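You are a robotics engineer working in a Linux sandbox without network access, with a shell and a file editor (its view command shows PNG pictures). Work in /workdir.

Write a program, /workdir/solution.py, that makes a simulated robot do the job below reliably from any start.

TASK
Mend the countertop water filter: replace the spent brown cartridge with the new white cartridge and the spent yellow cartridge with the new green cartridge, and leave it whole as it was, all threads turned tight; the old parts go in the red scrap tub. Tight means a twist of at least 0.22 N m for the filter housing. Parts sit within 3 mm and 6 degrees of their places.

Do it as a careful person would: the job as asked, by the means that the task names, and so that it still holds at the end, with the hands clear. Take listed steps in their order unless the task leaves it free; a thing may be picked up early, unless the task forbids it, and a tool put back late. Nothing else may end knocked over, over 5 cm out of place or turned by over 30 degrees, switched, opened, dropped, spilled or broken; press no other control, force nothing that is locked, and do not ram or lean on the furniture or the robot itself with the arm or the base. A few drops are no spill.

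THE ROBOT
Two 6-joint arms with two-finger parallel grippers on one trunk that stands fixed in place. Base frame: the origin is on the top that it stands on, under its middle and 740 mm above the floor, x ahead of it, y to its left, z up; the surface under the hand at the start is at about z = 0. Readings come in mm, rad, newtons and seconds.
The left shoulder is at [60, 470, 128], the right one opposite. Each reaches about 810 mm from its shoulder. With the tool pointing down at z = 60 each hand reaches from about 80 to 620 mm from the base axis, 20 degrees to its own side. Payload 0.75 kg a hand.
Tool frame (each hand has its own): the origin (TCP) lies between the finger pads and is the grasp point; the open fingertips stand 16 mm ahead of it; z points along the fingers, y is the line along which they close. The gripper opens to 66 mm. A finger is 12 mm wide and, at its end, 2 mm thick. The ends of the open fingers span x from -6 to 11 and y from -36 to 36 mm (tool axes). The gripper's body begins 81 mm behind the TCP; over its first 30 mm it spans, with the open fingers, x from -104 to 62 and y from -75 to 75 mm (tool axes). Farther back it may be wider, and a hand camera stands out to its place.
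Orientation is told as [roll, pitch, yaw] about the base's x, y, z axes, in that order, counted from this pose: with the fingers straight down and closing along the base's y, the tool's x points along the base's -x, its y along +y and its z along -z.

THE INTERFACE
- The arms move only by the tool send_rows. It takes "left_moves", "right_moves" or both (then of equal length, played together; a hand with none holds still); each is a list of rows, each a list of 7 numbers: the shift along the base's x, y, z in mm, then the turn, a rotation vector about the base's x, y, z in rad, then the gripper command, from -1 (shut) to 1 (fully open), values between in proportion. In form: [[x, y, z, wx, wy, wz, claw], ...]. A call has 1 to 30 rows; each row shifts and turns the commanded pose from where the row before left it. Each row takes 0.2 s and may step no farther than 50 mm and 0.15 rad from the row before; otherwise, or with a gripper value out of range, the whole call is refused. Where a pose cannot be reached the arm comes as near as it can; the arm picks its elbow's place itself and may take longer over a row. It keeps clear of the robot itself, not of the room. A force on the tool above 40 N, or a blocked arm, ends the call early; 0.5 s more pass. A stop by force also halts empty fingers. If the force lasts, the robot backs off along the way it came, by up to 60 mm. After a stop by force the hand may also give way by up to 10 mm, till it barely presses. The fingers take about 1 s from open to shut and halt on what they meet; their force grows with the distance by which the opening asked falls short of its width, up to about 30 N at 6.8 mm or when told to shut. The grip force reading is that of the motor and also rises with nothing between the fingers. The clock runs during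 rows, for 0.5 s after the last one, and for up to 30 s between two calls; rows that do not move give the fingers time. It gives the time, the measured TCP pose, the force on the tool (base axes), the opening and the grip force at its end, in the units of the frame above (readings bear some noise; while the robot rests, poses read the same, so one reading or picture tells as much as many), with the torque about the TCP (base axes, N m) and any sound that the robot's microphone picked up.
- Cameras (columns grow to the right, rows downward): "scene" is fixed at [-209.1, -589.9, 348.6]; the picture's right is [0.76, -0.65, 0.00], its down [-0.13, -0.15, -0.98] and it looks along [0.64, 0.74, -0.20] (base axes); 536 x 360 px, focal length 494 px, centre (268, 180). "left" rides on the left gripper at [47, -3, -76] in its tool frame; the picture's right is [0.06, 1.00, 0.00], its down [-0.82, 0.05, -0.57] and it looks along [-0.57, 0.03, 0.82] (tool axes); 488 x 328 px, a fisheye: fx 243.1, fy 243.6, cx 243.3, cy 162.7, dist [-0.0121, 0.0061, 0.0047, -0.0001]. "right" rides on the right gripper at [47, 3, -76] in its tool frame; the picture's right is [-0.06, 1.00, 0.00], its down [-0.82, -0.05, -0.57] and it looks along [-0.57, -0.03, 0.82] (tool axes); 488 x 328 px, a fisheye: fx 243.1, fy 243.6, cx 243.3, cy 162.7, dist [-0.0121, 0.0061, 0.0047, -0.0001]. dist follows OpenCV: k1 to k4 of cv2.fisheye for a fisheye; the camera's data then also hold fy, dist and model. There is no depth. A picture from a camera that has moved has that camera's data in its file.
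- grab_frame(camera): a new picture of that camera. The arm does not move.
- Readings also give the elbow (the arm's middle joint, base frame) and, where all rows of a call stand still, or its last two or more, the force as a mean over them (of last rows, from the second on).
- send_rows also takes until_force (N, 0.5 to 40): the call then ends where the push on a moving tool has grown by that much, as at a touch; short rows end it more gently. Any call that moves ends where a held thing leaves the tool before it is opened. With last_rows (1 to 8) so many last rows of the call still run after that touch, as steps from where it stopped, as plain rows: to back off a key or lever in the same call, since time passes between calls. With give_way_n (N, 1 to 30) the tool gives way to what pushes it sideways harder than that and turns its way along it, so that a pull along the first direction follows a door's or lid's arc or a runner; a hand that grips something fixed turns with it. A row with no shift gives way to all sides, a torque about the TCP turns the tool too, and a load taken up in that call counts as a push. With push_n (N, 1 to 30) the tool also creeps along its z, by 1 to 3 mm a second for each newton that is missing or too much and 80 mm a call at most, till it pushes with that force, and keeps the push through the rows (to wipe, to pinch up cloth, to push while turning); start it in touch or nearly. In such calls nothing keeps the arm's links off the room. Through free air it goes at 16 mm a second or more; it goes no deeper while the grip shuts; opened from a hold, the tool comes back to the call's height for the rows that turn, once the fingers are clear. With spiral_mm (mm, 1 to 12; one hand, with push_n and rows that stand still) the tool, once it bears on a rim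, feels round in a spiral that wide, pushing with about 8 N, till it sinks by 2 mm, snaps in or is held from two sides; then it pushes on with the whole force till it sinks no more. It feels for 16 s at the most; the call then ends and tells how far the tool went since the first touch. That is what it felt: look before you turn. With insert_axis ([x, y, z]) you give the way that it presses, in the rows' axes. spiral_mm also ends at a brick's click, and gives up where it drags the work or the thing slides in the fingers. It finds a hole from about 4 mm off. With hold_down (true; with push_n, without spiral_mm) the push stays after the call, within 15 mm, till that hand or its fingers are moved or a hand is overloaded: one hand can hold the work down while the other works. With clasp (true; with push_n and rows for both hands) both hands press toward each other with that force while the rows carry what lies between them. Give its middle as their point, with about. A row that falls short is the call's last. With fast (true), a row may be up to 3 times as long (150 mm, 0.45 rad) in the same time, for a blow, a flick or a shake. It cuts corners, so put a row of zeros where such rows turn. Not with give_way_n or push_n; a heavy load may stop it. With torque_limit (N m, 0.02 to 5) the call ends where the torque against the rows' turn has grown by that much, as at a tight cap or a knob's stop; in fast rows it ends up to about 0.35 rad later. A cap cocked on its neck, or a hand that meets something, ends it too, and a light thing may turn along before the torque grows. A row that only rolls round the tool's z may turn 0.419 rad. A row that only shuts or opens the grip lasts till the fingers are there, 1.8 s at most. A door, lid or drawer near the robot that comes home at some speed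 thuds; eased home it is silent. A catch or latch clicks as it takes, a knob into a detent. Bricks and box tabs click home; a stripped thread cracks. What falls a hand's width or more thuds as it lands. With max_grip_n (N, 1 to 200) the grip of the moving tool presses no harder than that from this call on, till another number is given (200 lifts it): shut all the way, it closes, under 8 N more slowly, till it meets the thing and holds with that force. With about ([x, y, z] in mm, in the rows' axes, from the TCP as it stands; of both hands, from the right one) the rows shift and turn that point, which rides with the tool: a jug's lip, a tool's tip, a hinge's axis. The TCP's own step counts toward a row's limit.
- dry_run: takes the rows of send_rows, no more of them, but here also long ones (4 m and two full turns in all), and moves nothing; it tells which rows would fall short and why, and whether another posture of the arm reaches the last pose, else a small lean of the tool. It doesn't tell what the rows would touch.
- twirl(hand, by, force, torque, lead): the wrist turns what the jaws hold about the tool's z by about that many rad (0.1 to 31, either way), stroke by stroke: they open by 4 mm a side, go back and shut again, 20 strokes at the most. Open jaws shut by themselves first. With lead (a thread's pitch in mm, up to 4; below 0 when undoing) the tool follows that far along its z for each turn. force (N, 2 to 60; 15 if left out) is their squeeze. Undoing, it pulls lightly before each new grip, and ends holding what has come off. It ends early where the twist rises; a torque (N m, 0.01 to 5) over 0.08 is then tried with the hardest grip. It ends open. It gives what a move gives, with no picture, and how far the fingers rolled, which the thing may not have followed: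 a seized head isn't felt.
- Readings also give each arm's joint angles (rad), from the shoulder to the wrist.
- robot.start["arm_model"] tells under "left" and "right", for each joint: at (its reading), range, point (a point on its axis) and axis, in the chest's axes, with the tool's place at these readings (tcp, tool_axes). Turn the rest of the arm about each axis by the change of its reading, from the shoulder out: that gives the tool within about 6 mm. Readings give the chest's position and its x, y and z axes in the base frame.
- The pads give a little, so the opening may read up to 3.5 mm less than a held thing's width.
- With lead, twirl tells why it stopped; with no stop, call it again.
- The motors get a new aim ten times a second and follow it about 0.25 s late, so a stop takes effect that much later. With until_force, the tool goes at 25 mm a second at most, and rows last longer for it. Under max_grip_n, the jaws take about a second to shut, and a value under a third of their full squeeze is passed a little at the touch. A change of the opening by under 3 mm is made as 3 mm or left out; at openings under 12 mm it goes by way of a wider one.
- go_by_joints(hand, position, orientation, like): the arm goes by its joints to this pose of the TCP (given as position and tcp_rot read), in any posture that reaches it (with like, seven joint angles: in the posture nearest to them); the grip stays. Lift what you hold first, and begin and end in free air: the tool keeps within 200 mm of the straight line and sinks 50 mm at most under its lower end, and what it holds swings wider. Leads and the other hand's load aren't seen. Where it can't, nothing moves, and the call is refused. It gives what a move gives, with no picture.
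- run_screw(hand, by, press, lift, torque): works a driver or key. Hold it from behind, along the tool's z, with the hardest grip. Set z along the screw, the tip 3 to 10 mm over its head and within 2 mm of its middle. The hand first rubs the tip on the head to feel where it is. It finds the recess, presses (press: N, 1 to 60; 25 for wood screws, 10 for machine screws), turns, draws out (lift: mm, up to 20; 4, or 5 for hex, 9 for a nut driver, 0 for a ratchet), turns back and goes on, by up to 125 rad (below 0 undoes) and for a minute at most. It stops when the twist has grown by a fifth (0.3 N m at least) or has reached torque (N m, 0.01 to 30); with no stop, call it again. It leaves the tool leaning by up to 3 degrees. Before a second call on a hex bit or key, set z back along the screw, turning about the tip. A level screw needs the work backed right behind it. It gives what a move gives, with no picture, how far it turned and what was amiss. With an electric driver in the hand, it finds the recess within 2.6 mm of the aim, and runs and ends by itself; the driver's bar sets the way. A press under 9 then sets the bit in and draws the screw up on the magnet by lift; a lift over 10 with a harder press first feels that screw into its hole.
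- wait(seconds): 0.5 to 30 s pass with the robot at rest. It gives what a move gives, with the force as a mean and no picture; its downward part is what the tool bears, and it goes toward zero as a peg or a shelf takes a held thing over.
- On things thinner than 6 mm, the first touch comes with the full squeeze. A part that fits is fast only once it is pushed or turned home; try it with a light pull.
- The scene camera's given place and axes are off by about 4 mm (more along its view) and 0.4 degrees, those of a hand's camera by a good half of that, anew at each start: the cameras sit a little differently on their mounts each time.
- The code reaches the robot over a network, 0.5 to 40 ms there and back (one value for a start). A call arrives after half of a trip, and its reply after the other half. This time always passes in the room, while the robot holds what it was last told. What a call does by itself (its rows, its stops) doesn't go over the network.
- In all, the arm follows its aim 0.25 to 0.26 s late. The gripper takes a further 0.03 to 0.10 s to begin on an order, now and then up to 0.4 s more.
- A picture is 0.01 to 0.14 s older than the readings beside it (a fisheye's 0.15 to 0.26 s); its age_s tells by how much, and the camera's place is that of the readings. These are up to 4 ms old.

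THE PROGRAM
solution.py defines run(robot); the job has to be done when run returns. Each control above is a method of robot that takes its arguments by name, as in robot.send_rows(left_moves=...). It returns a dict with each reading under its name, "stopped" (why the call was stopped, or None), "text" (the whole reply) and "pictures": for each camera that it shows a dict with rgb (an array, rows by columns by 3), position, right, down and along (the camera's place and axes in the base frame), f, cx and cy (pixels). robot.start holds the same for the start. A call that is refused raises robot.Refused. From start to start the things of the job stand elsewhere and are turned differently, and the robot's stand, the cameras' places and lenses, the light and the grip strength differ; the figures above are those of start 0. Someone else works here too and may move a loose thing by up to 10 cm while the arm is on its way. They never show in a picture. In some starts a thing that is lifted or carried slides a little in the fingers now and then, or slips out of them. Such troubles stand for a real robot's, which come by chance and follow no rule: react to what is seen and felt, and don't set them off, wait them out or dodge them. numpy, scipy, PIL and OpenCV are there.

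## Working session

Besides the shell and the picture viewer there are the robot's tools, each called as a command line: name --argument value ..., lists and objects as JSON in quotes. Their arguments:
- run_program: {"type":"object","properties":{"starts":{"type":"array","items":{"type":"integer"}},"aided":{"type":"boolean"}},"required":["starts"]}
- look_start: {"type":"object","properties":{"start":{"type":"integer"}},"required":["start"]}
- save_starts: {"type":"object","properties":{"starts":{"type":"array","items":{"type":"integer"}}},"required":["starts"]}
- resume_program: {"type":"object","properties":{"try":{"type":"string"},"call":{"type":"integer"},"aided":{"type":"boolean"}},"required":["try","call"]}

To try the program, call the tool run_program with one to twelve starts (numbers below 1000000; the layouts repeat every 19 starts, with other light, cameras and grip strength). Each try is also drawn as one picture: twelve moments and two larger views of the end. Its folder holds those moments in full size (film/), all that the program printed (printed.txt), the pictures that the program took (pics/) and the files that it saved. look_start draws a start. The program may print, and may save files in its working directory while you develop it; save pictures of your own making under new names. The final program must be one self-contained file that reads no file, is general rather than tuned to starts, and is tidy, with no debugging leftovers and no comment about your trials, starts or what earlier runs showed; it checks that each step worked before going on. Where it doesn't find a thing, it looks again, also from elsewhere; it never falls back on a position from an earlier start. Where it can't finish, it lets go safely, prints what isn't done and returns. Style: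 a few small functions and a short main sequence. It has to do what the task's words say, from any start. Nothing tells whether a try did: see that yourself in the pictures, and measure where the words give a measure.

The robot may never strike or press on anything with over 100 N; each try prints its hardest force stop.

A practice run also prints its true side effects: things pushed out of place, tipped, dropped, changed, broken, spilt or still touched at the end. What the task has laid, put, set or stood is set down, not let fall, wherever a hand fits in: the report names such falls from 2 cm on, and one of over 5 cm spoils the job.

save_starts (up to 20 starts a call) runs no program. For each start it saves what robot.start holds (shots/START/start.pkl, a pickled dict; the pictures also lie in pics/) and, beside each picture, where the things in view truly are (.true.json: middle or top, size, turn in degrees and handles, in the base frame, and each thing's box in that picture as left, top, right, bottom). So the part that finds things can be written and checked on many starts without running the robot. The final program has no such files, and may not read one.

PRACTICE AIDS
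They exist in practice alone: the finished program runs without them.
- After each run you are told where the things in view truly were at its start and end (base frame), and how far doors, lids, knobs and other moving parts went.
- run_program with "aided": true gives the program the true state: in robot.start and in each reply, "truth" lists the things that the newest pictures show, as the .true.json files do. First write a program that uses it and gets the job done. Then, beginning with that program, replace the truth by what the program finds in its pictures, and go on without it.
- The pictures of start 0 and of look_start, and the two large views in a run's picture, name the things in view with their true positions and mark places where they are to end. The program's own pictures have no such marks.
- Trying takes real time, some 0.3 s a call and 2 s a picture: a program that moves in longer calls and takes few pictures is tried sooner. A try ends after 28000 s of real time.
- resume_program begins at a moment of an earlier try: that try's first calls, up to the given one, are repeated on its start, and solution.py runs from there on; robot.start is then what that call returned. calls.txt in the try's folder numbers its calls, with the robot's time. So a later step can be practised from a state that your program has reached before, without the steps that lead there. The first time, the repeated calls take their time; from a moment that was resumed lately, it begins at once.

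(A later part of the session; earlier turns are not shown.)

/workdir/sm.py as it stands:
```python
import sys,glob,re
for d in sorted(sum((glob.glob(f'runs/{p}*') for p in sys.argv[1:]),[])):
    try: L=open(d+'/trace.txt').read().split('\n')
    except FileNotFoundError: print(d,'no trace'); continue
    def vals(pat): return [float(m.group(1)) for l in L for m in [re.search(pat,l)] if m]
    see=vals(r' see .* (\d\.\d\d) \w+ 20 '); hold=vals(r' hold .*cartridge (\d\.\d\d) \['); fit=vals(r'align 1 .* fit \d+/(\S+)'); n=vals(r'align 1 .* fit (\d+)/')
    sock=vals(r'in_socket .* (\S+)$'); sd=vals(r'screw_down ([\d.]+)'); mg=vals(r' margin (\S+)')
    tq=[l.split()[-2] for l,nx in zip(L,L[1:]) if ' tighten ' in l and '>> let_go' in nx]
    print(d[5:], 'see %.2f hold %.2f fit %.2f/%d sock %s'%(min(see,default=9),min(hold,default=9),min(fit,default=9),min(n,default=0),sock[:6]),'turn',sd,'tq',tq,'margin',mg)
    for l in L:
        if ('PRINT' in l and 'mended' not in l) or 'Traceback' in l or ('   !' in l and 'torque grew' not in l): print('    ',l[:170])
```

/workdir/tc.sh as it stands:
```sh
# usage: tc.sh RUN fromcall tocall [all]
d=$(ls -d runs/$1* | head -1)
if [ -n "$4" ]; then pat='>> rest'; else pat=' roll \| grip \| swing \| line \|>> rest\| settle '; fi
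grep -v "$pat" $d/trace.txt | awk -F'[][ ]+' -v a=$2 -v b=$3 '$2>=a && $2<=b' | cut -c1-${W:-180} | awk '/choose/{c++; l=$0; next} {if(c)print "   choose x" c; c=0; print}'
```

run_program --starts '[53,54,55,56,57,58,59,60]' --aided true

```text
start 53: the program ran to its end; ended at 774 s after 460 calls; force stops 0; side effects: none; picture: runs/031_start53/film.png
truly, at the start (base frame, mm): red seal middle [300.0, 15.0, 40.0], turned -90.0 degrees; white cartridge middle [199.0, 36.0, 48.0], turned 21.0 degrees; red seal middle [300.0, -70.0, 40.0], turned -90.0 degrees; black cartridge middle [300.0, -70.0, 86.0], turned -90.0 degrees; red seal middle [300.0, -155.0, 40.0], turned -90.0 degrees; green cartridge middle [192.0, -100.0, 48.0], turned -179.0 degrees; filter housing middle [300.0, 15.0, 98.0], turned -90.0 degrees; filter housing middle [300.0, -70.0, 98.0], turned -90.0 degrees; filter housing middle [300.0, -155.0, 98.0], turned -90.0 degrees; filter spout middle [300.0, -265.0, 125.0], turned -90.0 degrees; spent brown cartridge middle [300.0, 15.0, 86.0], turned -90.0 degrees; spent yellow cartridge middle [300.0, -155.0, 86.0], turned -90.0 degrees; red scrap tub top [305.0, 191.0, 4.0], turned 12.0 degrees; red scrap tub middle [305.0, 191.0, 20.0], turned 12.0 degrees; filter base middle [300.0, -91.0, 30.0], turned -90.0 degrees; leaflet middle [586.0, 149.0, 133.0], turned -98.0 degrees
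truly, at the end (base frame, mm): red seal middle [299.0, 16.0, 40.0], turned -90.0 degrees; white cartridge middle [300.0, 17.0, 86.0], turned -10.0 degrees; red seal middle [300.0, -69.0, 40.0], turned -90.0 degrees; black cartridge middle [300.0, -69.0, 86.0], turned -90.0 degrees; red seal middle [300.0, -154.0, 40.0], turned -90.0 degrees; green cartridge middle [300.0, -153.0, 86.0], turned -103.0 degrees; filter housing middle [299.0, 16.0, 98.0], turned 19.0 degrees; filter housing middle [300.0, -69.0, 98.0], turned -90.0 degrees; filter housing middle [300.0, -154.0, 98.0], turned 16.0 degrees; filter spout middle [300.0, -263.0, 125.0], turned -90.0 degrees; spent brown cartridge middle [307.0, 170.0, 20.0], turned 100.0 degrees; spent yellow cartridge middle [309.0, 212.0, 21.0], turned -79.0 degrees; red scrap tub top [305.0, 191.0, 4.0], turned 12.0 degrees; red scrap tub middle [305.0, 191.0, 20.0], turned 12.0 degrees; seal board middle [440.0, -240.0, 13.0], turned -90.0 degrees; filter base middle [300.0, -90.0, 30.0], turned -90.0 degrees
Mishap: the housing of the brown cartridge doesn't find its thread
Mishap: the right arm was stopped: DEV DROP
Mishap: the filter isn't where it was
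The filter is mended.
calls 460 time 774.1 cpu 57

start 54: the program ran to its end; ended at 858 s after 595 calls; force stops 0; side effects: none; picture: runs/031_start54/film.png
truly, at the start (base frame, mm): red seal middle [200.0, 65.0, 40.0], turned -90.0 degrees; white cartridge middle [-20.0, 189.0, 48.0], turned 129.0 degrees; red seal middle [200.0, -20.0, 40.0], turned -90.0 degrees; black cartridge middle [200.0, -20.0, 86.0], turned -90.0 degrees; red seal middle [200.0, -105.0, 40.0], turned -90.0 degrees; green cartridge middle [305.0, 65.0, 48.0], turned 40.0 degrees; filter housing middle [200.0, 65.0, 98.0], turned -90.0 degrees; filter housing middle [200.0, -20.0, 98.0], turned -90.0 degrees; filter housing middle [200.0, -105.0, 98.0], turned -90.0 degrees; filter spout middle [200.0, -215.0, 125.0], turned -90.0 degrees; spent brown cartridge middle [200.0, 65.0, 86.0], turned -90.0 degrees; spent yellow cartridge middle [200.0, -105.0, 86.0], turned -90.0 degrees; red scrap tub top [254.0, 285.0, 4.0], turned -80.0 degrees; leaflet middle [498.0, 83.0, 133.0], turned -92.0 degrees; seal board middle [340.0, -190.0, 13.0], turned -90.0 degrees; filter base middle [200.0, -41.0, 30.0], turned -90.0 degrees
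truly, at the end (base frame, mm): red seal middle [200.0, 65.0, 40.0], turned -90.0 degrees; white cartridge middle [201.0, 65.0, 86.0], turned 107.0 degrees; red seal middle [200.0, -20.0, 40.0], turned -90.0 degrees; black cartridge middle [200.0, -20.0, 86.0], turned -90.0 degrees; red seal middle [200.0, -105.0, 40.0], turned -90.0 degrees; green cartridge middle [305.0, 65.0, 48.0], turned 40.0 degrees; filter housing middle [59.0, 193.0, 56.0], turned -93.0 degrees; filter housing middle [200.0, -20.0, 98.0], turned -90.0 degrees; filter housing middle [200.0, -105.0, 98.0], turned -90.0 degrees; filter spout middle [200.0, -215.0, 125.0], turned -90.0 degrees; spent brown cartridge middle [271.0, 294.0, 21.0], turned 9.0 degrees; spent yellow cartridge middle [200.0, -105.0, 86.0], turned -90.0 degrees; red scrap tub top [256.0, 286.0, 4.0], turned -79.0 degrees; red scrap tub middle [256.0, 286.0, 20.0], turned -79.0 degrees; seal board middle [340.0, -190.0, 13.0], turned -90.0 degrees
Mishap: the left arm was stopped: DEV DROP
Mishap: the left arm was stopped: DEV DROP
Mishap: the housing of the brown cartridge lies another way round
Mishap: the housing of the brown cartridge isn't where it was
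Mishap: the housing of the brown cartridge isn't where it was
Mishap: the housing of the brown cartridge isn't where it was
Mishap: the housing of the brown cartridge isn't where it was
Mishap: the housing of the brown cartridge isn't where it was
Mishap: the housing of the brown cartridge isn't where it was
Mishap: the housing of the brown cartridge isn't where it was
Mishap: the housing of the brown cartridge isn't where it was
Mishap: the housing of the brown cartridge isn't where it was
Mishap: the housing of the brown cartridge isn't where it was
Mishap: the housing of the brown cartridge isn't where it was
Not done: screw the housing tight over the white cartridge; take the housing off the yellow cartridge; lay the yellow cartridge in the tub; seat the green cartridge; screw the housing tight over the green cartridge
calls 595 time 858.2 cpu 95

start 55: the program ran to its end; ended at 748 s after 480 calls; force stops 0; side effects: wf housing0 on the floor; water purifier leaflet is still touched; picture: runs/031_start55/film.png
truly, at the start (base frame, mm): red seal middle [200.0, 15.0, 40.0], turned -90.0 degrees; white cartridge middle [25.0, 281.0, 48.0], turned 89.0 degrees; red seal middle [200.0, -70.0, 40.0], turned -90.0 degrees; black cartridge middle [200.0, -70.0, 86.0], turned -90.0 degrees; red seal middle [200.0, -155.0, 40.0], turned -90.0 degrees; green cartridge middle [91.0, -153.0, 48.0], turned 8.0 degrees; filter housing middle [200.0, 15.0, 98.0], turned -90.0 degrees; filter housing middle [200.0, -70.0, 98.0], turned -90.0 degrees; filter housing middle [200.0, -155.0, 98.0], turned -90.0 degrees; filter spout middle [200.0, -265.0, 125.0], turned -90.0 degrees; spent brown cartridge middle [200.0, 15.0, 86.0], turned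 -90.0 degrees; spent yellow cartridge middle [200.0, -155.0, 86.0], turned -90.0 degrees; red scrap tub top [210.0, 260.0, 4.0], turned 11.0 degrees; leaflet middle [428.0, 137.0, 133.0], turned -89.0 degrees; seal board middle [340.0, -240.0, 13.0], turned -90.0 degrees; filter base middle [200.0, -91.0, 30.0], turned -90.0 degrees
truly, at the end (base frame, mm): red seal middle [200.0, 15.0, 40.0], turned -90.0 degrees; white cartridge middle [199.0, 15.0, 86.0], turned 60.0 degrees; red seal middle [200.0, -70.0, 40.0], turned -90.0 degrees; black cartridge middle [200.0, -70.0, 86.0], turned -90.0 degrees; red seal middle [200.0, -155.0, 40.0], turned -90.0 degrees; green cartridge middle [91.0, -153.0, 48.0], turned 8.0 degrees; filter housing middle [200.0, -70.0, 98.0], turned -90.0 degrees; filter housing middle [200.0, -155.0, 98.0], turned -90.0 degrees; filter spout middle [200.0, -265.0, 125.0], turned -90.0 degrees; spent brown cartridge middle [235.0, 262.0, 21.0], turned -165.0 degrees; spent yellow cartridge middle [200.0, -155.0, 86.0], turned -90.0 degrees; red scrap tub top [210.0, 260.0, 4.0], turned 11.0 degrees; red scrap tub middle [210.0, 260.0, 20.0], turned 11.0 degrees; leaflet middle [441.0, 137.0, 133.0], turned -90.0 degrees; filter base middle [200.0, -91.0, 30.0], turned -90.0 degrees; seal board middle [340.0, -240.0, 13.0], turned -90.0 degrees
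Mishap: the left arm was stopped: DEV DROP
Mishap: the housing of the brown cartridge isn't in sight
Mishap: the housing of the brown cartridge isn't where it was
Mishap: the housing of the brown cartridge isn't where it was
Mishap: the housing of the brown cartridge isn't where it was
Mishap: the housing of the brown cartridge isn't where it was
Mishap: the housing of the brown cartridge isn't where it was
Mishap: the housing of the brown cartridge lies another way round
Mishap: the left arm can't reach a place
Mishap: the left arm can't reach a place
Mishap: the left arm can't reach a place
Mishap: the left arm can't reach a place
Mishap: the left arm can't reach a place
Mishap: the left arm can't reach a place
Mishap: the left arm can't reach a place
Mishap: the left arm can't reach a place
Mishap: the left arm can't reach a place
Mishap: the left arm can't reach a place
Mishap: the left arm can't reach a place
Mishap: the left arm can't reach a place
Mishap: the left arm can't reach a place
Mishap: the left arm can't reach a place
Mishap: the left arm can't reach a place
Mishap: the left arm can't reach a place
Mishap: the left arm can't reach a place
Mishap: the left arm can't reach a place
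Not done: screw the housing tight over the white cartridge; take the housing off the yellow cartridge; lay the yellow cartridge in the tub; seat the green cartridge; screw the housing tight over the green cartridge; take the hands clear
calls 480 time 748.4 cpu 95

start 56: the program ran to its end; ended at 840 s after 471 calls; force stops 0; side effects: none; picture: runs/031_start56/film.png
truly, at the start (base frame, mm): red seal middle [300.0, 15.0, 40.0], turned -90.0 degrees; white cartridge middle [129.0, 77.0, 48.0], turned -25.0 degrees; red seal middle [300.0, -70.0, 40.0], turned -90.0 degrees; black cartridge middle [300.0, -70.0, 86.0], turned -90.0 degrees; red seal middle [300.0, -155.0, 40.0], turned -90.0 degrees; green cartridge middle [168.0, -66.0, 48.0], turned 134.0 degrees; filter housing middle [300.0, 15.0, 98.0], turned -90.0 degrees; filter housing middle [300.0, -70.0, 98.0], turned -90.0 degrees; filter housing middle [300.0, -155.0, 98.0], turned -90.0 degrees; filter spout middle [300.0, -265.0, 125.0], turned -90.0 degrees; spent brown cartridge middle [300.0, 15.0, 86.0], turned -90.0 degrees; spent yellow cartridge middle [300.0, -155.0, 86.0], turned -90.0 degrees; red scrap tub top [390.0, 223.0, 4.0], turned -103.0 degrees; seal board middle [440.0, -240.0, 13.0], turned -90.0 degrees; filter base middle [300.0, -91.0, 30.0], turned -90.0 degrees; red scrap tub middle [390.0, 223.0, 20.0], turned -103.0 degrees
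truly, at the end (base frame, mm): red seal middle [295.0, 15.0, 40.0], turned -90.0 degrees; white cartridge middle [295.0, 16.0, 86.0], turned -40.0 degrees; red seal middle [296.0, -70.0, 40.0], turned -90.0 degrees; black cartridge middle [296.0, -70.0, 86.0], turned -90.0 degrees; red seal middle [297.0, -155.0, 40.0], turned -90.0 degrees; green cartridge middle [297.0, -155.0, 86.0], turned -135.0 degrees; filter housing middle [295.0, 15.0, 98.0], turned 23.0 degrees; filter housing middle [296.0, -70.0, 98.0], turned -89.0 degrees; filter housing middle [297.0, -155.0, 98.0], turned 119.0 degrees; filter spout middle [297.0, -264.0, 125.0], turned -90.0 degrees; spent brown cartridge middle [365.0, 233.0, 21.0], turned -14.0 degrees; spent yellow cartridge middle [398.0, 222.0, 21.0], turned 167.0 degrees; red scrap tub top [389.0, 224.0, 4.0], turned -102.0 degrees; red scrap tub middle [389.0, 224.0, 20.0], turned -102.0 degrees; seal board middle [440.0, -240.0, 13.0], turned -90.0 degrees; filter base middle [296.0, -91.0, 30.0], turned -90.0 degrees
Mishap: the right arm was stopped: DEV DROP
The filter is mended.
calls 471 time 840.4 cpu 40

start 57: the program ran to its end; ended at 735 s after 417 calls; force stops 0; side effects: none; picture: runs/031_start57/film.png
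truly, at the start (base frame, mm): red seal middle [350.0, 65.0, 40.0], turned -90.0 degrees; white cartridge middle [222.0, -16.0, 48.0], turned -75.0 degrees; red seal middle [350.0, -20.0, 40.0], turned -90.0 degrees; black cartridge middle [350.0, -20.0, 86.0], turned -90.0 degrees; red seal middle [350.0, -105.0, 40.0], turned -90.0 degrees; green cartridge middle [124.0, 45.0, 48.0], turned 168.0 degrees; filter housing middle [350.0, 65.0, 98.0], turned -90.0 degrees; filter housing middle [350.0, -20.0, 98.0], turned -90.0 degrees; filter housing middle [350.0, -105.0, 98.0], turned -90.0 degrees; filter spout middle [350.0, -215.0, 125.0], turned -90.0 degrees; spent brown cartridge middle [350.0, 65.0, 86.0], turned -90.0 degrees; spent yellow cartridge middle [350.0, -105.0, 86.0], turned -90.0 degrees; red scrap tub top [419.0, 275.0, 4.0], turned -106.0 degrees; filter base middle [350.0, -41.0, 30.0], turned -90.0 degrees; red scrap tub middle [419.0, 275.0, 20.0], turned -106.0 degrees; seal board middle [490.0, -190.0, 13.0], turned -90.0 degrees
truly, at the end (base frame, mm): red seal middle [350.0, 65.0, 40.0], turned -90.0 degrees; white cartridge middle [350.0, 65.0, 86.0], turned -150.0 degrees; red seal middle [350.0, -20.0, 40.0], turned -90.0 degrees; black cartridge middle [350.0, -20.0, 86.0], turned -90.0 degrees; red seal middle [350.0, -105.0, 40.0], turned -90.0 degrees; green cartridge middle [350.0, -104.0, 86.0], turned -162.0 degrees; filter housing middle [350.0, 65.0, 98.0], turned 122.0 degrees; filter housing middle [350.0, -20.0, 98.0], turned -90.0 degrees; filter housing middle [350.0, -105.0, 98.0], turned -87.0 degrees; filter spout middle [350.0, -214.0, 125.0], turned -90.0 degrees; spent brown cartridge middle [390.0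, 284.0, 21.0], turned 164.0 degrees; spent yellow cartridge middle [451.0, 273.0, 20.0], turned -2.0 degrees; red scrap tub top [417.0, 277.0, 4.0], turned -105.0 degrees; red scrap tub middle [417.0, 277.0, 20.0], turned -105.0 degrees; seal board middle [490.0, -190.0, 13.0], turned -90.0 degrees
Mishap: the left arm was stopped: DEV DROP
Mishap: the right arm was stopped: DEV DROP
The filter is mended.
calls 417 time 735.1 cpu 38

start 58: the program ran to its end; ended at 886 s after 515 calls; force stops 0; side effects: none; picture: runs/031_start58/film.png
truly, at the start (base frame, mm): red seal middle [250.0, 65.0, 40.0], turned -90.0 degrees; white cartridge middle [41.0, 129.0, 48.0], turned 160.0 degrees; red seal middle [250.0, -20.0, 40.0], turned -90.0 degrees; black cartridge middle [250.0, -20.0, 86.0], turned -90.0 degrees; red seal middle [250.0, -105.0, 40.0], turned -90.0 degrees; green cartridge middle [142.0, 89.0, 48.0], turned -110.0 degrees; filter housing middle [250.0, 65.0, 98.0], turned -90.0 degrees; filter housing middle [250.0, -20.0, 98.0], turned -90.0 degrees; filter housing middle [250.0, -105.0, 98.0], turned -90.0 degrees; filter spout middle [250.0, -214.0, 125.0], turned -90.0 degrees; spent brown cartridge middle [250.0, 65.0, 86.0], turned -90.0 degrees; spent yellow cartridge middle [250.0, -105.0, 86.0], turned -90.0 degrees; red scrap tub top [258.0, 300.0, 4.0], turned 49.0 degrees; leaflet middle [484.0, 185.0, 133.0], turned -88.0 degrees; filter base middle [250.0, -41.0, 30.0], turned -90.0 degrees; red scrap tub middle [258.0, 300.0, 20.0], turned 49.0 degrees
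truly, at the end (base frame, mm): red seal middle [249.0, 63.0, 40.0], turned -91.0 degrees; white cartridge middle [250.0, 63.0, 86.0], turned 174.0 degrees; red seal middle [248.0, -22.0, 40.0], turned -91.0 degrees; black cartridge middle [248.0, -22.0, 86.0], turned -91.0 degrees; red seal middle [247.0, -107.0, 40.0], turned -91.0 degrees; green cartridge middle [247.0, -107.0, 86.0], turned -176.0 degrees; filter housing middle [249.0, 63.0, 98.0], turned 26.0 degrees; filter housing middle [248.0, -22.0, 98.0], turned -91.0 degrees; filter housing middle [247.0, -107.0, 98.0], turned -50.0 degrees; filter spout middle [246.0, -217.0, 125.0], turned -91.0 degrees; spent yellow cartridge middle [273.0, 275.0, 21.0], turned 139.0 degrees; red scrap tub middle [259.0, 298.0, 20.0], turned 50.0 degrees; leaflet middle [484.0, 185.0, 133.0], turned -88.0 degrees; seal board middle [390.0, -190.0, 13.0], turned -90.0 degrees
Mishap: the right arm was stopped: DEV DROP
Mishap: the right arm has no clear way
Mishap: the right arm has no clear way
Mishap: the right arm has no clear way
Mishap: the right arm has no clear way
Mishap: the right arm has no clear way
Mishap: the right arm was stopped: DEV DROP
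The filter is mended.
calls 515 time 885.6 cpu 63

start 59: the program ran to its end; ended at 954 s after 536 calls; force stops 0; side effects: none; picture: runs/031_start59/film.png
truly, at the start (base frame, mm): red seal middle [200.0, 15.0, 40.0], turned -90.0 degrees; white cartridge middle [126.0, 221.0, 48.0], turned -26.0 degrees; red seal middle [200.0, -70.0, 40.0], turned -90.0 degrees; black cartridge middle [200.0, -70.0, 86.0], turned -90.0 degrees; red seal middle [200.0, -155.0, 40.0], turned -90.0 degrees; green cartridge middle [53.0, 140.0, 48.0], turned 65.0 degrees; filter housing middle [200.0, 15.0, 98.0], turned -90.0 degrees; filter housing middle [200.0, -70.0, 98.0], turned -90.0 degrees; filter housing middle [200.0, -155.0, 98.0], turned -90.0 degrees; filter spout middle [200.0, -265.0, 125.0], turned -90.0 degrees; spent brown cartridge middle [200.0, 15.0, 86.0], turned -90.0 degrees; spent yellow cartridge middle [200.0, -155.0, 86.0], turned -90.0 degrees; red scrap tub top [267.0, 238.0, 4.0], turned -96.0 degrees; leaflet middle [510.0, 76.0, 133.0], turned -88.0 degrees; red scrap tub middle [267.0, 238.0, 20.0], turned -96.0 degrees; seal board middle [340.0, -240.0, 13.0], turned -90.0 degrees
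truly, at the end (base frame, mm): red seal middle [200.0, 15.0, 40.0], turned -90.0 degrees; white cartridge middle [200.0, 14.0, 86.0], turned -71.0 degrees; red seal middle [200.0, -70.0, 40.0], turned -90.0 degrees; black cartridge middle [200.0, -70.0, 86.0], turned -90.0 degrees; red seal middle [200.0, -155.0, 40.0], turned -90.0 degrees; green cartridge middle [200.0, -156.0, 86.0], turned 72.0 degrees; filter housing middle [200.0, 15.0, 98.0], turned 36.0 degrees; filter housing middle [200.0, -70.0, 98.0], turned -90.0 degrees; filter housing middle [200.0, -155.0, 98.0], turned 136.0 degrees; filter spout middle [199.0, -265.0, 125.0], turned -90.0 degrees; spent brown cartridge middle [242.0, 244.0, 20.0], turned -6.0 degrees; spent yellow cartridge middle [291.0, 232.0, 21.0], turned 172.0 degrees; red scrap tub top [267.0, 238.0, 4.0], turned -96.0 degrees; red scrap tub middle [267.0, 238.0, 20.0], turned -96.0 degrees; seal board middle [340.0, -240.0, 13.0], turned -90.0 degrees; filter base middle [200.0, -91.0, 30.0], turned -90.0 degrees
Mishap: the right arm was stopped: DEV DROP
Mishap: the left arm was stopped: DEV DROP
The filter is mended.
calls 536 time 954.5 cpu 48

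start 60: the program ran to its end; ended at 867 s after 524 calls; force stops 0; side effects: none; picture: runs/031_start60/film.png
truly, at the start (base frame, mm): red seal middle [300.0, 15.0, 40.0], turned -90.0 degrees; white cartridge middle [130.0, 148.0, 48.0], turned -105.0 degrees; red seal middle [300.0, -70.0, 40.0], turned -90.0 degrees; black cartridge middle [300.0, -70.0, 86.0], turned -90.0 degrees; red seal middle [300.0, -155.0, 40.0], turned -90.0 degrees; green cartridge middle [128.0, 22.0, 48.0], turned 106.0 degrees; filter housing middle [300.0, 15.0, 98.0], turned -90.0 degrees; filter housing middle [300.0, -70.0, 98.0], turned -90.0 degrees; filter housing middle [300.0, -155.0, 98.0], turned -90.0 degrees; filter spout middle [300.0, -265.0, 125.0], turned -90.0 degrees; spent brown cartridge middle [300.0, 15.0, 86.0], turned -90.0 degrees; spent yellow cartridge middle [300.0, -155.0, 86.0], turned -90.0 degrees; red scrap tub top [359.0, 218.0, 4.0], turned -93.0 degrees; filter base middle [300.0, -91.0, 30.0], turned -90.0 degrees; red scrap tub middle [359.0, 218.0, 20.0], turned -93.0 degrees; leaflet middle [575.0, 166.0, 133.0], turned -95.0 degrees
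truly, at the end (base frame, mm): red seal middle [300.0, 15.0, 40.0], turned -90.0 degrees; white cartridge middle [300.0, 15.0, 86.0], turned -105.0 degrees; red seal middle [300.0, -70.0, 40.0], turned -90.0 degrees; black cartridge middle [300.0, -70.0, 86.0], turned -90.0 degrees; red seal middle [300.0, -155.0, 40.0], turned -90.0 degrees; green cartridge middle [299.0, -156.0, 86.0], turned 121.0 degrees; filter housing middle [300.0, 15.0, 98.0], turned -40.0 degrees; filter housing middle [300.0, -70.0, 98.0], turned -90.0 degrees; filter housing middle [300.0, -155.0, 98.0], turned -68.0 degrees; filter spout middle [300.0, -265.0, 125.0], turned -90.0 degrees; spent brown cartridge middle [338.0, 225.0, 20.0], turned -6.0 degrees; spent yellow cartridge middle [374.0, 216.0, 20.0], turned -3.0 degrees; red scrap tub top [359.0, 218.0, 4.0], turned -93.0 degrees; red scrap tub middle [359.0, 218.0, 20.0], turned -93.0 degrees; seal board middle [440.0, -240.0, 13.0], turned -90.0 degrees; filter base middle [300.0, -91.0, 30.0], turned -90.0 degrees
Mishap: the left arm was stopped: DEV DROP
Mishap: the white cartridge doesn't go into its socket
Mishap: the right arm was stopped: DEV DROP
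The filter is mended.
calls 524 time 867.4 cpu 58
```

```bash
cd /workdir && python3 sm.py 031 2>&1 | cut -c1-150 | grep -v "DEV DROP\|thud\|plan\|can't reach\|Not done" | awk '!s[substr($0,index($0,"PRINT"))]++ || /start/'; sh tc.sh 031_start54 270 400 | cut -c1-170 | grep -v "align\|choose\|in_socket\|>> rec\|>> let" | head -40
```

```text
031_start53 see 0.59 hold 0.57 fit 0.42/37 sock [0.78, 0.47, 0.81] turn [18.02, 18.14] tq ['0.95', '0.91'] margin []
     [196 t=310] PRINT Mishap: the housing of the brown cartridge doesn't find its thread
     [269 t=456] PRINT dropped housing of the yellow cartridge from [244.6, -161.7, 282.0]
     [360 t=597] PRINT Mishap: the filter isn't where it was
031_start54 see 0.47 hold 0.50 fit 0.88/125 sock [0.45, 0.2, 0.8, 0.42, 0.4, 0.38] turn [] tq [] margin [-1.0]
     [104 t=172] PRINT dropped housing of the brown cartridge from [101.2, 210.9, 216.9]
     [165 t=267] PRINT dropped white cartridge from [-13.5, 199.2, 121.5]
     [227 t=347] PRINT Mishap: the housing of the brown cartridge lies another way round
     [262 t=406] PRINT Mishap: the housing of the brown cartridge isn't where it was
031_start55 see 0.00 hold 0.71 fit 0.81/93 sock [0.43, 0.32, 0.36, 0.28, 0.7, 0.37] turn [] tq [] margin []
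     [105 t=174] PRINT dropped housing of the brown cartridge from [63.2, 170.4, 163.1]
     [169 t=251] PRINT Mishap: the housing of the brown cartridge isn't in sight
031_start56 see 0.60 hold 0.65 fit 0.86/39 sock [0.76, 0.67, 0.81] turn [18.17, 18.96, 18.06] tq ['1.08', '0.72'] margin []
     [265 t=428] PRINT dropped housing of the yellow cartridge from [279.3, -179.1, 247.6]
031_start57 see 0.52 hold 0.66 fit 0.87/59 sock [0.44, 0.74, 0.79] turn [18.0, 18.99] tq ['0.7', '1.04'] margin []
     [100 t=168] PRINT dropped housing of the brown cartridge from [266.4, 164.0, 246.0]
     [375 t=623] PRINT dropped housing of the yellow cartridge from [347.4, -111.2, 220.6]
031_start58 see 0.60 hold 0.65 fit 0.82/73 sock [0.77, 0.04, 0.79] turn [18.02, 18.04] tq ['0.63', '0.75'] margin []
     [322 t=557] PRINT dropped green cartridge from [135.6, 78.1, 257.5]
     [390 t=670] PRINT Mishap: the right arm has no clear way
     [468 t=797] PRINT dropped housing of the yellow cartridge from [246.2, -98.7, 159.9]
031_start59 see 0.62 hold 0.66 fit 0.81/75 sock [0.7, 0.04, 0.82] turn [18.05, 19.71, 18.02] tq ['0.57', '0.57'] margin []
     [252 t=416] PRINT dropped housing of the yellow cartridge from [197.4, -159.9, 253.6]
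     [395 t=740] PRINT dropped green cartridge from [73.5, 93.7, 117.2]
031_start60 see 0.59 hold 0.50 fit 0.84/73 sock [0.43, 0.77, 0.44, 0.8] turn [18.09, 18.1] tq ['1.06', '0.73'] margin []
     [102 t=172] PRINT dropped housing of the brown cartridge from [206.7, 234.8, 199.6]
     [182 t=281] PRINT Mishap: the white cartridge doesn't go into its socket
     [336 t=544] PRINT dropped housing of the yellow cartridge from [214.0, -145.8, 278.2]
[284 t=424]     see housing of the brown cartridge 0.53 standing 170 [119.7 197.9   0. ]
[284 t=424]     see housing of the brown cartridge 0.45 lying 170 [200.5 227.5  31. ]
[284 t=424]     find_loose housing of the brown cartridge 6 170 True None est [119.7 197.9  56. ] tilt 0.0 err [7.7 0.9 0. ] truetilt 180
[284 t=424] >> close_housing left brown
[284 t=424] >> put_on left housing of the brown cartridge brown
[284 t=424] >> pick left housing of the brown cartridge
[288 t=442]     see housing of the brown cartridge 0.53 standing 20 [132.3 196.4   0. ]
[288 t=442]     see housing of the brown cartridge 0.53 standing 120 [132.3 196.5   0. ]
[288 t=442]     track housing of the brown cartridge est [132.3 196.4  56. ] tilt 0.0 err [20.3 -0.6  0. ] truetilt 180
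[296 t=451]     hold housing of the brown cartridge 0.58 [-17.9  -0.2  98. ] 14.4 gap 51.1 est [137.2 194.3  90.2] tilt 14.2 err [25.2  1.3 -4.8] truetilt 179
[296 t=451] >> park left
[300 t=457]     hold housing of the brown cartridge 0.59 [-17.4   0.4  96.9] 14.7 gap 51.1 est [105. 203. 104.] tilt 0.8 err [22.  3. -8.] truetilt 166
[304 t=462]        lower l 3 p [115.1 203.9  94.3] tip z -4.0  F [-0.4, 1.4, 14.2] T [0.54, 0.1, -0.03] j6 1.12 gap 51.1 -3.973397601185283
[309 t=467]     see housing of the brown cartridge 0.61 standing 20 [ 79.6 205.1   0. ]
[309 t=467]     track housing of the brown cartridge est [ 79.6 205.1  56. ] tilt 0.0 err [8.6 2.1 0. ] truetilt 180
[309 t=467] >> pick left housing of the brown cartridge
[312 t=470]     see housing of the brown cartridge 0.53 standing 20 [ 87.8 206.8   0. ]
[312 t=470]     see housing of the brown cartridge 0.53 standing 120 [ 87.8 206.7   0. ]
[312 t=470]     track housing of the brown cartridge est [ 87.8 206.8  56. ] tilt 0.0 err [16.8  3.8  0. ] truetilt 180
[319 t=478]     hold housing of the brown cartridge 0.57 [-22.1   0.4  95.9] 15.7 gap 52.8 est [ 94.3 208.1  93.5] tilt 16.1 err [23.3  3.1 -1.5] truetilt 180
[319 t=478] >> park left
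[323 t=485]     hold housing of the brown cartridge 0.62 [-22.4   0.1  95.7] 16.0 gap 52.8 est [104.9 204.2  99.4] tilt 0.4 err [21.9  3.2 -5.6] truetilt 164
[327 t=490]        lower l 3 p [111.4 202.2  95.9] tip z -2.2  F [1.4, 0.2, 15.7] T [0.43, 0.09, -0.03] j6 1.10 gap 52.6 -2.2032768783925576
[332 t=495]     see housing of the brown cartridge 0.76 standing 20 [ 74.  203.5   0. ]
[332 t=495]     track housing of the brown cartridge est [ 74.  203.5  56. ] tilt 0.0 err [7.  3.5 0. ] truetilt 180
[332 t=495] >> pick left housing of the brown cartridge
[335 t=498]     see housing of the brown cartridge 0.49 standing 20 [ 86.  203.7   0. ]
[335 t=498] PRINT Mishap: the housing of the brown cartridge isn't where it was
[338 t=502] >> search housing of the brown cartridge
[357 t=516]     see housing of the brown cartridge 0.59 standing 170 [ 74.2 203.7   0. ]
[357 t=516]     see housing of the brown cartridge 0.39 lying 170 [188.8  87.4  65. ]
[357 t=516]     find_loose housing of the brown cartridge 6 170 True None est [ 74.2 203.7  56. ] tilt 0.0 err [7.2 3.7 0. ] truetilt 180
[357 t=516] >> close_housing left brown
[357 t=516] >> put_on left housing of the brown cartridge brown
[357 t=516] >> pick left housing of the brown cartridge
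[361 t=534]     see housing of the brown cartridge 0.51 standing 20 [ 88.2 197.7   0. ]
[361 t=534] PRINT Mishap: the housing of the brown cartridge isn't where it was
[364 t=538] >> search housing of the brown cartridge
[383 t=552]     see housing of the brown cartridge 0.61 standing 170 [ 74.8 203.4   0. ]
[383 t=552]     see housing of the brown cartridge 0.39 lying 170 [182.6 321.2  31. ]
```

```bash
cd /workdir && wc -l src/*.py && cat build.sh && cat src/1_head.py src/2_arm.py
```

```text
   79 src/1_head.py
  244 src/2_arm.py
  469 src/3_vision.py
   82 src/4_world.py
  112 src/5_moves.py
  148 src/6_looks.py
  479 src/7_skills.py
   90 src/9_dev.py
   28 src/9_drop.py
 1731 total
cd /workdir && cat src/[1-8]*.py > core.py && case "$1" in final) cp core.py solution.py;; drop) cat core.py src/9_dev.py src/9_drop.py > solution.py;; *) cat core.py src/9_dev.py > solution.py;; esac && python3 -c "import solution" && wc -l core.py
"""Replace the two spent cartridges of the countertop water filter.

The hand cameras survey the table; the filter's known shape serves to calibrate
both arms.  For each cartridge the nearer arm unscrews and parks the housing, lays
the spent cartridge in the tub, seats the new one and screws the housing tight.
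What one arm can't reach is passed to the other by way of the table.
Lengths are in mm, angles in rad, places in the base frame.
"""
import contextlib
import itertools

import cv2
import numpy as np
from scipy.optimize import least_squares
from scipy.spatial.transform import Rotation

UP = np.array([0.0, 0.0, 1.0])
DOWN = np.diag([-1.0, 1.0, -1.0])   # tool axes with the fingers straight down
OPEN = 66.0

# The filter's frame lies on the table under the middle socket, with y toward the inlet.
BASE_HALF_WIDTH, BASE_ENDS, BASE_TOP, BASE_FILLET = 55.1, (-195.6, 135.3), 38.0, 8.0
SOCKETS = {"yellow": -85.0, "black": 0.0, "brown": 85.0}
SPENT, NEW = ("brown", "yellow"), ("white", "green")
LABEL_X, LABEL_HALF = -41.2, (7.1, 18.1)
NECK_TOP, SEAL_TOP, SPOUT_Y = 58.0, 42.0, -165.0
THREAD_RISE, THREAD_TURN = 9.0, 6 * np.pi
CARTRIDGE, HOUSING = (16.5, 95.0), (27.0, 112.0)   # radius, length
COLLAR = (29.5, -3.0), (25.3, 5.0), (21.5, 14.0)   # radius and height outside, on and inside a housing's white ring
GLASS_SHIFT = 1.9   # a held housing looks that much nearer to the camera than it is
TUB_SIZE, TUB_FLOOR = np.array([160.0, 125.0, 40.0]), 4.0
TABLE_EDGE = -70.0
SEEN = {"white": 0.3, None: 0.51}   # the evidence that a thing of a colour must have, if not 0.4
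SNUG, TIGHT = 0.33, 0.55   # N m as read, which includes the wrist's friction
WRIST_BEND = 0.35, 2.03   # clear of the singular straight wrist and of the joint's stop
GRIP_DEPTH, STROKE = 15.0, 5.7   # from a thing's top to the TCP; the last joint's range


class Trouble(Exception):
    """A step that can't be done."""


def rot(vector):
    return Rotation.from_rotvec(vector).as_matrix()


def unrot(matrix):
    return Rotation.from_matrix(matrix).as_rotvec()


def norm(vectors):
    return np.linalg.norm(vectors, axis=-1)


def unit(vectors):
    return vectors / (norm(vectors)[..., None] + 1e-9)


def ramp(values, low, high):
    return np.clip((values - low) / (high - low), 0, 1)


def lattice(*axes):
    return np.stack(np.meshgrid(*axes, indexing="ij"), -1).reshape(-1, len(axes))


def level(angles):
    return np.stack([np.cos(angles), np.sin(angles), np.zeros_like(angles)], -1)


def placed(pose, points):
    """Base-frame places of points given in the frame of a flat pose (x, y, yaw)."""
    return np.asarray(points, float) @ rot(UP * pose[2]).T + [pose[0], pose[1], 0]


def relative(pose, points):
    return (np.asarray(points, float) - [pose[0], pose[1], 0]) @ rot(UP * pose[2])


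# ---------------------------------------------------------------- arms

class Arm:
    """One arm: its kinematics, its calibration and moves that allow for joint friction."""

    JOINTS = [0, 1, 3, 4, 5, 6]
    STILL = np.array([1.5, 3.0, 2.5, 2.5, 2.5, 8.0]) * 1e-3   # joint errors not worth a move

    def __init__(self, robot, side):
        self.robot, self.side = robot, side
        start, model = robot.start, robot.start["arm_model"][side]
        chest, origin = np.array(start["chest axes"]).T, np.array(start["chest position"])
        self.q0, self.limits = (np.array(model[key])[self.JOINTS] for key in ("at", "range"))
        self.points = np.array(model["point"])[self.JOINTS] @ chest.T + origin
        self.axes = unit(np.array(model["axis"])[self.JOINTS] @ chest.T)
        self.tool = rot(unrot(chest @ np.array(model["tool_axes"]).T)), chest @ model["tcp"] + origin
        self.shoulder, self.hand = self.points[1], norm(self.tool[1] - self.points[4])
        self.span = norm(np.diff(self.points[[1, 2, 4]], axis=0)).sum() - 8   # from shoulder to wrist at most
        self.spin = np.sign(self.axes[5] @ self.tool[0][:, 2])   # the last joint's way about the tool's z
        self.calibration = np.zeros(12)   # joint offsets, then the camera's turn and shift on its mount
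        self.lag_up = np.array([5.0, -5.0, -3.0, 2.0, 2.0, 6.0]) * 1e-3   # command less angle, by direction
        self.lag_down = np.array([-6.0, -22.0, -18.0, -2.0, -1.0, -6.0]) * 1e-3
        self.opening, self.held = OPEN, None
        self.snags = []   # poses at which a move went wrong
        self.note(start)
        self.command, self.synced = self.balance, False
        picture = start["pictures"][side]
        R = Rotation.from_euler("xyz", start[side + "_tcp_rot"]).as_matrix() @ DOWN
        camera = rot(unrot(np.array([picture[key] for key in ("right", "down", "along")]).T))
        self.mount = R.T @ camera, R.T @ (np.array(picture["position"]) - start[side + "_position"])

    def note(self, reply):
        self.reply = reply
        self.angles = np.array(reply[self.side + "_joint angles"])[self.JOINTS]
        self.gap, self.torque = reply[self.side + "_finger_gap"], reply[self.side + "_ft_torque"][2]
        self.stopped = reply["stopped"] or ("out of reach" if "out of reach" in reply["text"] else None)
        if self.stopped:
            self.command, self.synced = self.balance, False

    @property
    def balance(self):
        """The command under which the arm stays where it is and presses on nothing."""
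        return self.angles + (self.lag_up + self.lag_down) / 2

    @property
    def q(self):
        """The true joint angles."""
        return self.angles + self.calibration[:6]

    def chain(self, q):
        """Tool axes, TCP, joint axes and joint points for one or many postures."""
        q = np.asarray(q)
        turns = rot((self.axes * (q - self.q0)[..., None]).reshape(-1, 3)).reshape(*q.shape, 3, 3)
        R, shift = np.broadcast_to(np.eye(3), (*q.shape[:-1], 3, 3)), 0.0
        axes, points = [], []
        for j, (axis, point) in enumerate(zip(self.axes, self.points)):
            axes.append(R @ axis)
            points.append(R @ point + shift)
            R = R @ turns[..., j, :, :]
            shift = points[-1] - R @ point
        return R @ self.tool[0], R @ self.tool[1] + shift, np.stack(axes, -2), np.stack(points, -2)

    def pose(self, q=None):
        return self.chain(self.q if q is None else q)[:2]

    def camera(self, angles, calibration):
        R, p = self.pose(angles + calibration[:6])
        return R @ rot(calibration[6:9]) @ self.mount[0], p + R @ (self.mount[1] + calibration[9:])

    def solve(self, R, p, seed=None):
        """The posture that puts the tool at a pose, or None."""
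        wrist = p - R[:, 2] * self.hand - self.shoulder
        if norm(wrist) > self.span:
            return None
        if seed is None:
            was = self.points[4] - self.shoulder
            swing = np.arctan2(np.cross(was, wrist) @ self.axes[0], was[:2] @ wrist[:2])
            q = np.array([self.q0[0] + swing, 0.1, 1.4, 0.0, 1.6, 0.0])
            twist = self.pose(q)[0].T @ R
            q[5] = np.arctan2(twist[1, 0] - twist[0, 1], twist[0, 0] + twist[1, 1]) * self.spin
        else:
            q = np.array(seed)
        for _ in range(30):
            now, tcp, axes, points = self.chain(q)
            jacobian = np.vstack([np.cross(axes, tcp - points).T / 300, axes.T])
            error = np.r_[(p - tcp) / 300, unrot(R @ now.T)]
            if norm(error) < 1e-4:
                if seed is None:
                    q[5] = (q[5] + np.pi) % (2 * np.pi) - np.pi
                reading = q - self.calibration[:6]
                inside = (reading > self.limits[:, 0] + 0.06) & (reading < self.limits[:, 1] - 0.06)
                return q if inside.all() else None
            step = np.linalg.solve(jacobian.T @ jacobian + 1e-6 * np.eye(6), jacobian.T @ error)
            q += step * min(1, 0.4 / abs(step).max())
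        return None

    def reach(self, R, p, seed=None, most=0.3):
        """Like solve, but where the arm is too short the tool leans about its tip."""
        for lean in np.arange(0, most + 0.005, 0.01):
            leaning = rot(lean * unit(np.cross(p - self.shoulder, UP))) @ R
            q = self.solve(leaning, p + (R - leaning) @ self.tip, seed)
            if q is not None or norm(p - R[:, 2] * self.hand - self.shoulder) < self.span:
                return q
        return None

    @property
    def tip(self):
        """The foot of what is held, or else the TCP, in the tool's frame."""
        return self.held.in_hand[0] if self.held else np.zeros(3)

    @property
    def tip_place(self):
        R, p = self.pose()
        return p + R @ self.tip

    def holds(self, thing, slack=12.0):
        """Whether the shut fingers stand as wide as a thing, less some slack."""
        return -slack < self.gap - 2 * thing.radius < 3

    def sync(self):
        """Make the robot's commanded pose known again; only in free air."""
        if not self.synced:
            command = self.balance
            R, p = self.pose(command)
            self.note(self.robot.go_by_joints(
                hand=self.side, position=p.tolist(), like=self.reply[self.side + "_joint angles"],
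                orientation=Rotation.from_matrix(R @ DOWN.T).as_euler("xyz").tolist()))
            self.command, self.synced = command, True

    def send(self, commands, **options):
        """Play commanded joint angles, one set a row. False if the robot stopped early."""
        R, p = self.pose(np.vstack([self.command, commands]))
        rows = np.c_[np.diff(p, axis=0), unrot(R[1:] @ R[:-1].transpose(0, 2, 1)),
                     np.full(len(commands), 2 * self.opening / OPEN - 1)]
        for first in range(0, len(rows), 30):
            reply = self.robot.send_rows(**{self.side + "_moves": rows[first:first + 30].tolist()}, **options)
            self.command = np.array(commands[:first + 30][-1])
            self.note(reply)
            if self.stopped:
                return False
        return True

    def snag(self, reason, R, p):
        """Note a pose that later plans should avoid; gives the error to raise."""
        self.snags.append((R, p))
        return Trouble(f"the {self.side} arm {reason}")

    def play(self, commands):
        if not self.send(commands + commands[-1:]):
            raise self.snag(f"was stopped: {self.stopped}", *self.pose())

    def follow(self, postures, learn=True):
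        """Pass through postures, one a row, leading each joint by its friction lag."""
        before, reached, lag = self.angles, self.q, self.command - self.angles
        commands = []
        for q in postures:
            moves = abs(q - reached) > self.STILL
            lag = np.where(moves, np.where(q > reached, self.lag_up, self.lag_down), lag)
            reached = np.where(moves, q, reached)
            commands.append(reached - self.calibration[:6] + lag)
        self.play(commands)
        if learn:
            seen, moved = self.command - self.angles, self.angles - before
            rising = lag == self.lag_up
            self.lag_up = np.where(rising & (moved > 0.002), seen, np.maximum(self.lag_up, seen))
            self.lag_down = np.where(~rising & (moved < -0.002), seen, np.minimum(self.lag_down, seen))

    def swing(self, goal, step=28.0):
        """Go to a posture, straight in the joints."""
        R, p = self.pose(np.linspace(self.q, goal, 12))
        turn = norm(unrot(R[1:] @ R[:-1].transpose(0, 2, 1))).max()
        rows = int(11 * max(norm(np.diff(p, axis=0)).max() / step, turn / 0.095) * 1.25) + 1
        self.follow(self.q + np.outer(eased(rows), goal - self.q))

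    def line(self, R, p, step=14.0, learn=True):
        """Go to a pose along a straight line."""
        R0, p0 = self.pose()
        turn, postures = unrot(R @ R0.T), [self.q]
        for part in eased(int(max(norm(p - p0) / step, norm(turn) / 0.07) * 1.25) + 1):
            postures.append(self.reach(rot(turn * part) @ R0, p0 + (p - p0) * part, postures[-1]))
            if postures[-1] is None:
                raise self.snag("can't reach a place", R, p)
        self.follow(postures[1:], learn)

    def settle(self, R, p, within=0.8):
        """Creep in free air till the tool's tip is at its place."""
        for _ in range(5):
            now, tcp, axes, points = self.chain(self.q)
            miss = p + R @ self.tip - tcp - now @ self.tip
            tilt = 0 if self.solve(R, p, self.q) is None else norm(unrot(R @ now.T)[:2])
            levers = np.cross(axes, tcp + now @ self.tip - points)[3:5, :2]
            bend = np.linalg.lstsq(levers.T, miss[:2], rcond=0.2)[0]   # the wrist has the least friction
            if abs(miss[2]) > 4 or tilt > 0.016 or norm(miss[:2]) > 3:
                self.line(R, p)
            elif norm(miss[:2]) > within and (abs(bend) > self.STILL[3:5]).any():
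                self.follow([self.q + np.r_[0, 0, 0, bend, 0]])
            else:
                return

    def shift(self, way, step=6.0):
        """Shift the commanded pose, whatever the tool touches."""
        (R, p), commands = self.pose(self.command), [self.command]
        for part in np.linspace(0, 1, int(norm(way) / step) + 2)[1:]:
            commands.append(self.reach(R, p + way * part, commands[-1]))
            if commands[-1] is None:
                raise self.snag("can't reach a place", R, p)
        self.play(commands[1:])

    def lower(self, height, beyond=30.0):
        """Go on down till the tool's tip meets something, expected at a height. Gives how far above that it is."""
        stalls = 0
        while stalls < (1 if self.tip_place[2] < height + 4 else 2) and self.tip_place[2] > height - beyond:
            was = self.tip_place[2]
            self.shift(-4 * UP, 2.1)
            stalls = stalls + 1 if was - self.tip_place[2] < 1.2 else 0
        return self.tip_place[2] - height

    def relax(self):
        self.send([self.balance] * 2)

    def roll(self, angle, rise=0.0, step=0.38, **options):
        """Turn the last joint to an angle while the tool rises. False if the robot stopped early."""
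        rows = int(abs(angle - self.command[5]) / step) + 1
        R, p = self.pose(self.command)
        goal = self.solve(R, p + UP * rise, self.command)
        goal = self.command.copy() if goal is None else goal
        goal[5] = angle
        return self.send(np.linspace(self.command, goal, rows + 1)[1:], **options)

    def grip(self, opening, **options):
        self.opening = opening
        self.send([self.command] * 2, **options)

    def look(self):
        self.note(self.robot.wait(seconds=0.5))   # a picture is older than the readings
        return View(self, self.robot.grab_frame(camera=self.side)["pictures"][self.side])


def eased(rows):
    """Parts of the way after each row of a move that starts and ends gently."""
    parts = np.arange(1, rows + 1) / rows
    return parts - 0.25 * np.sin(2 * np.pi * parts) / (2 * np.pi)
```

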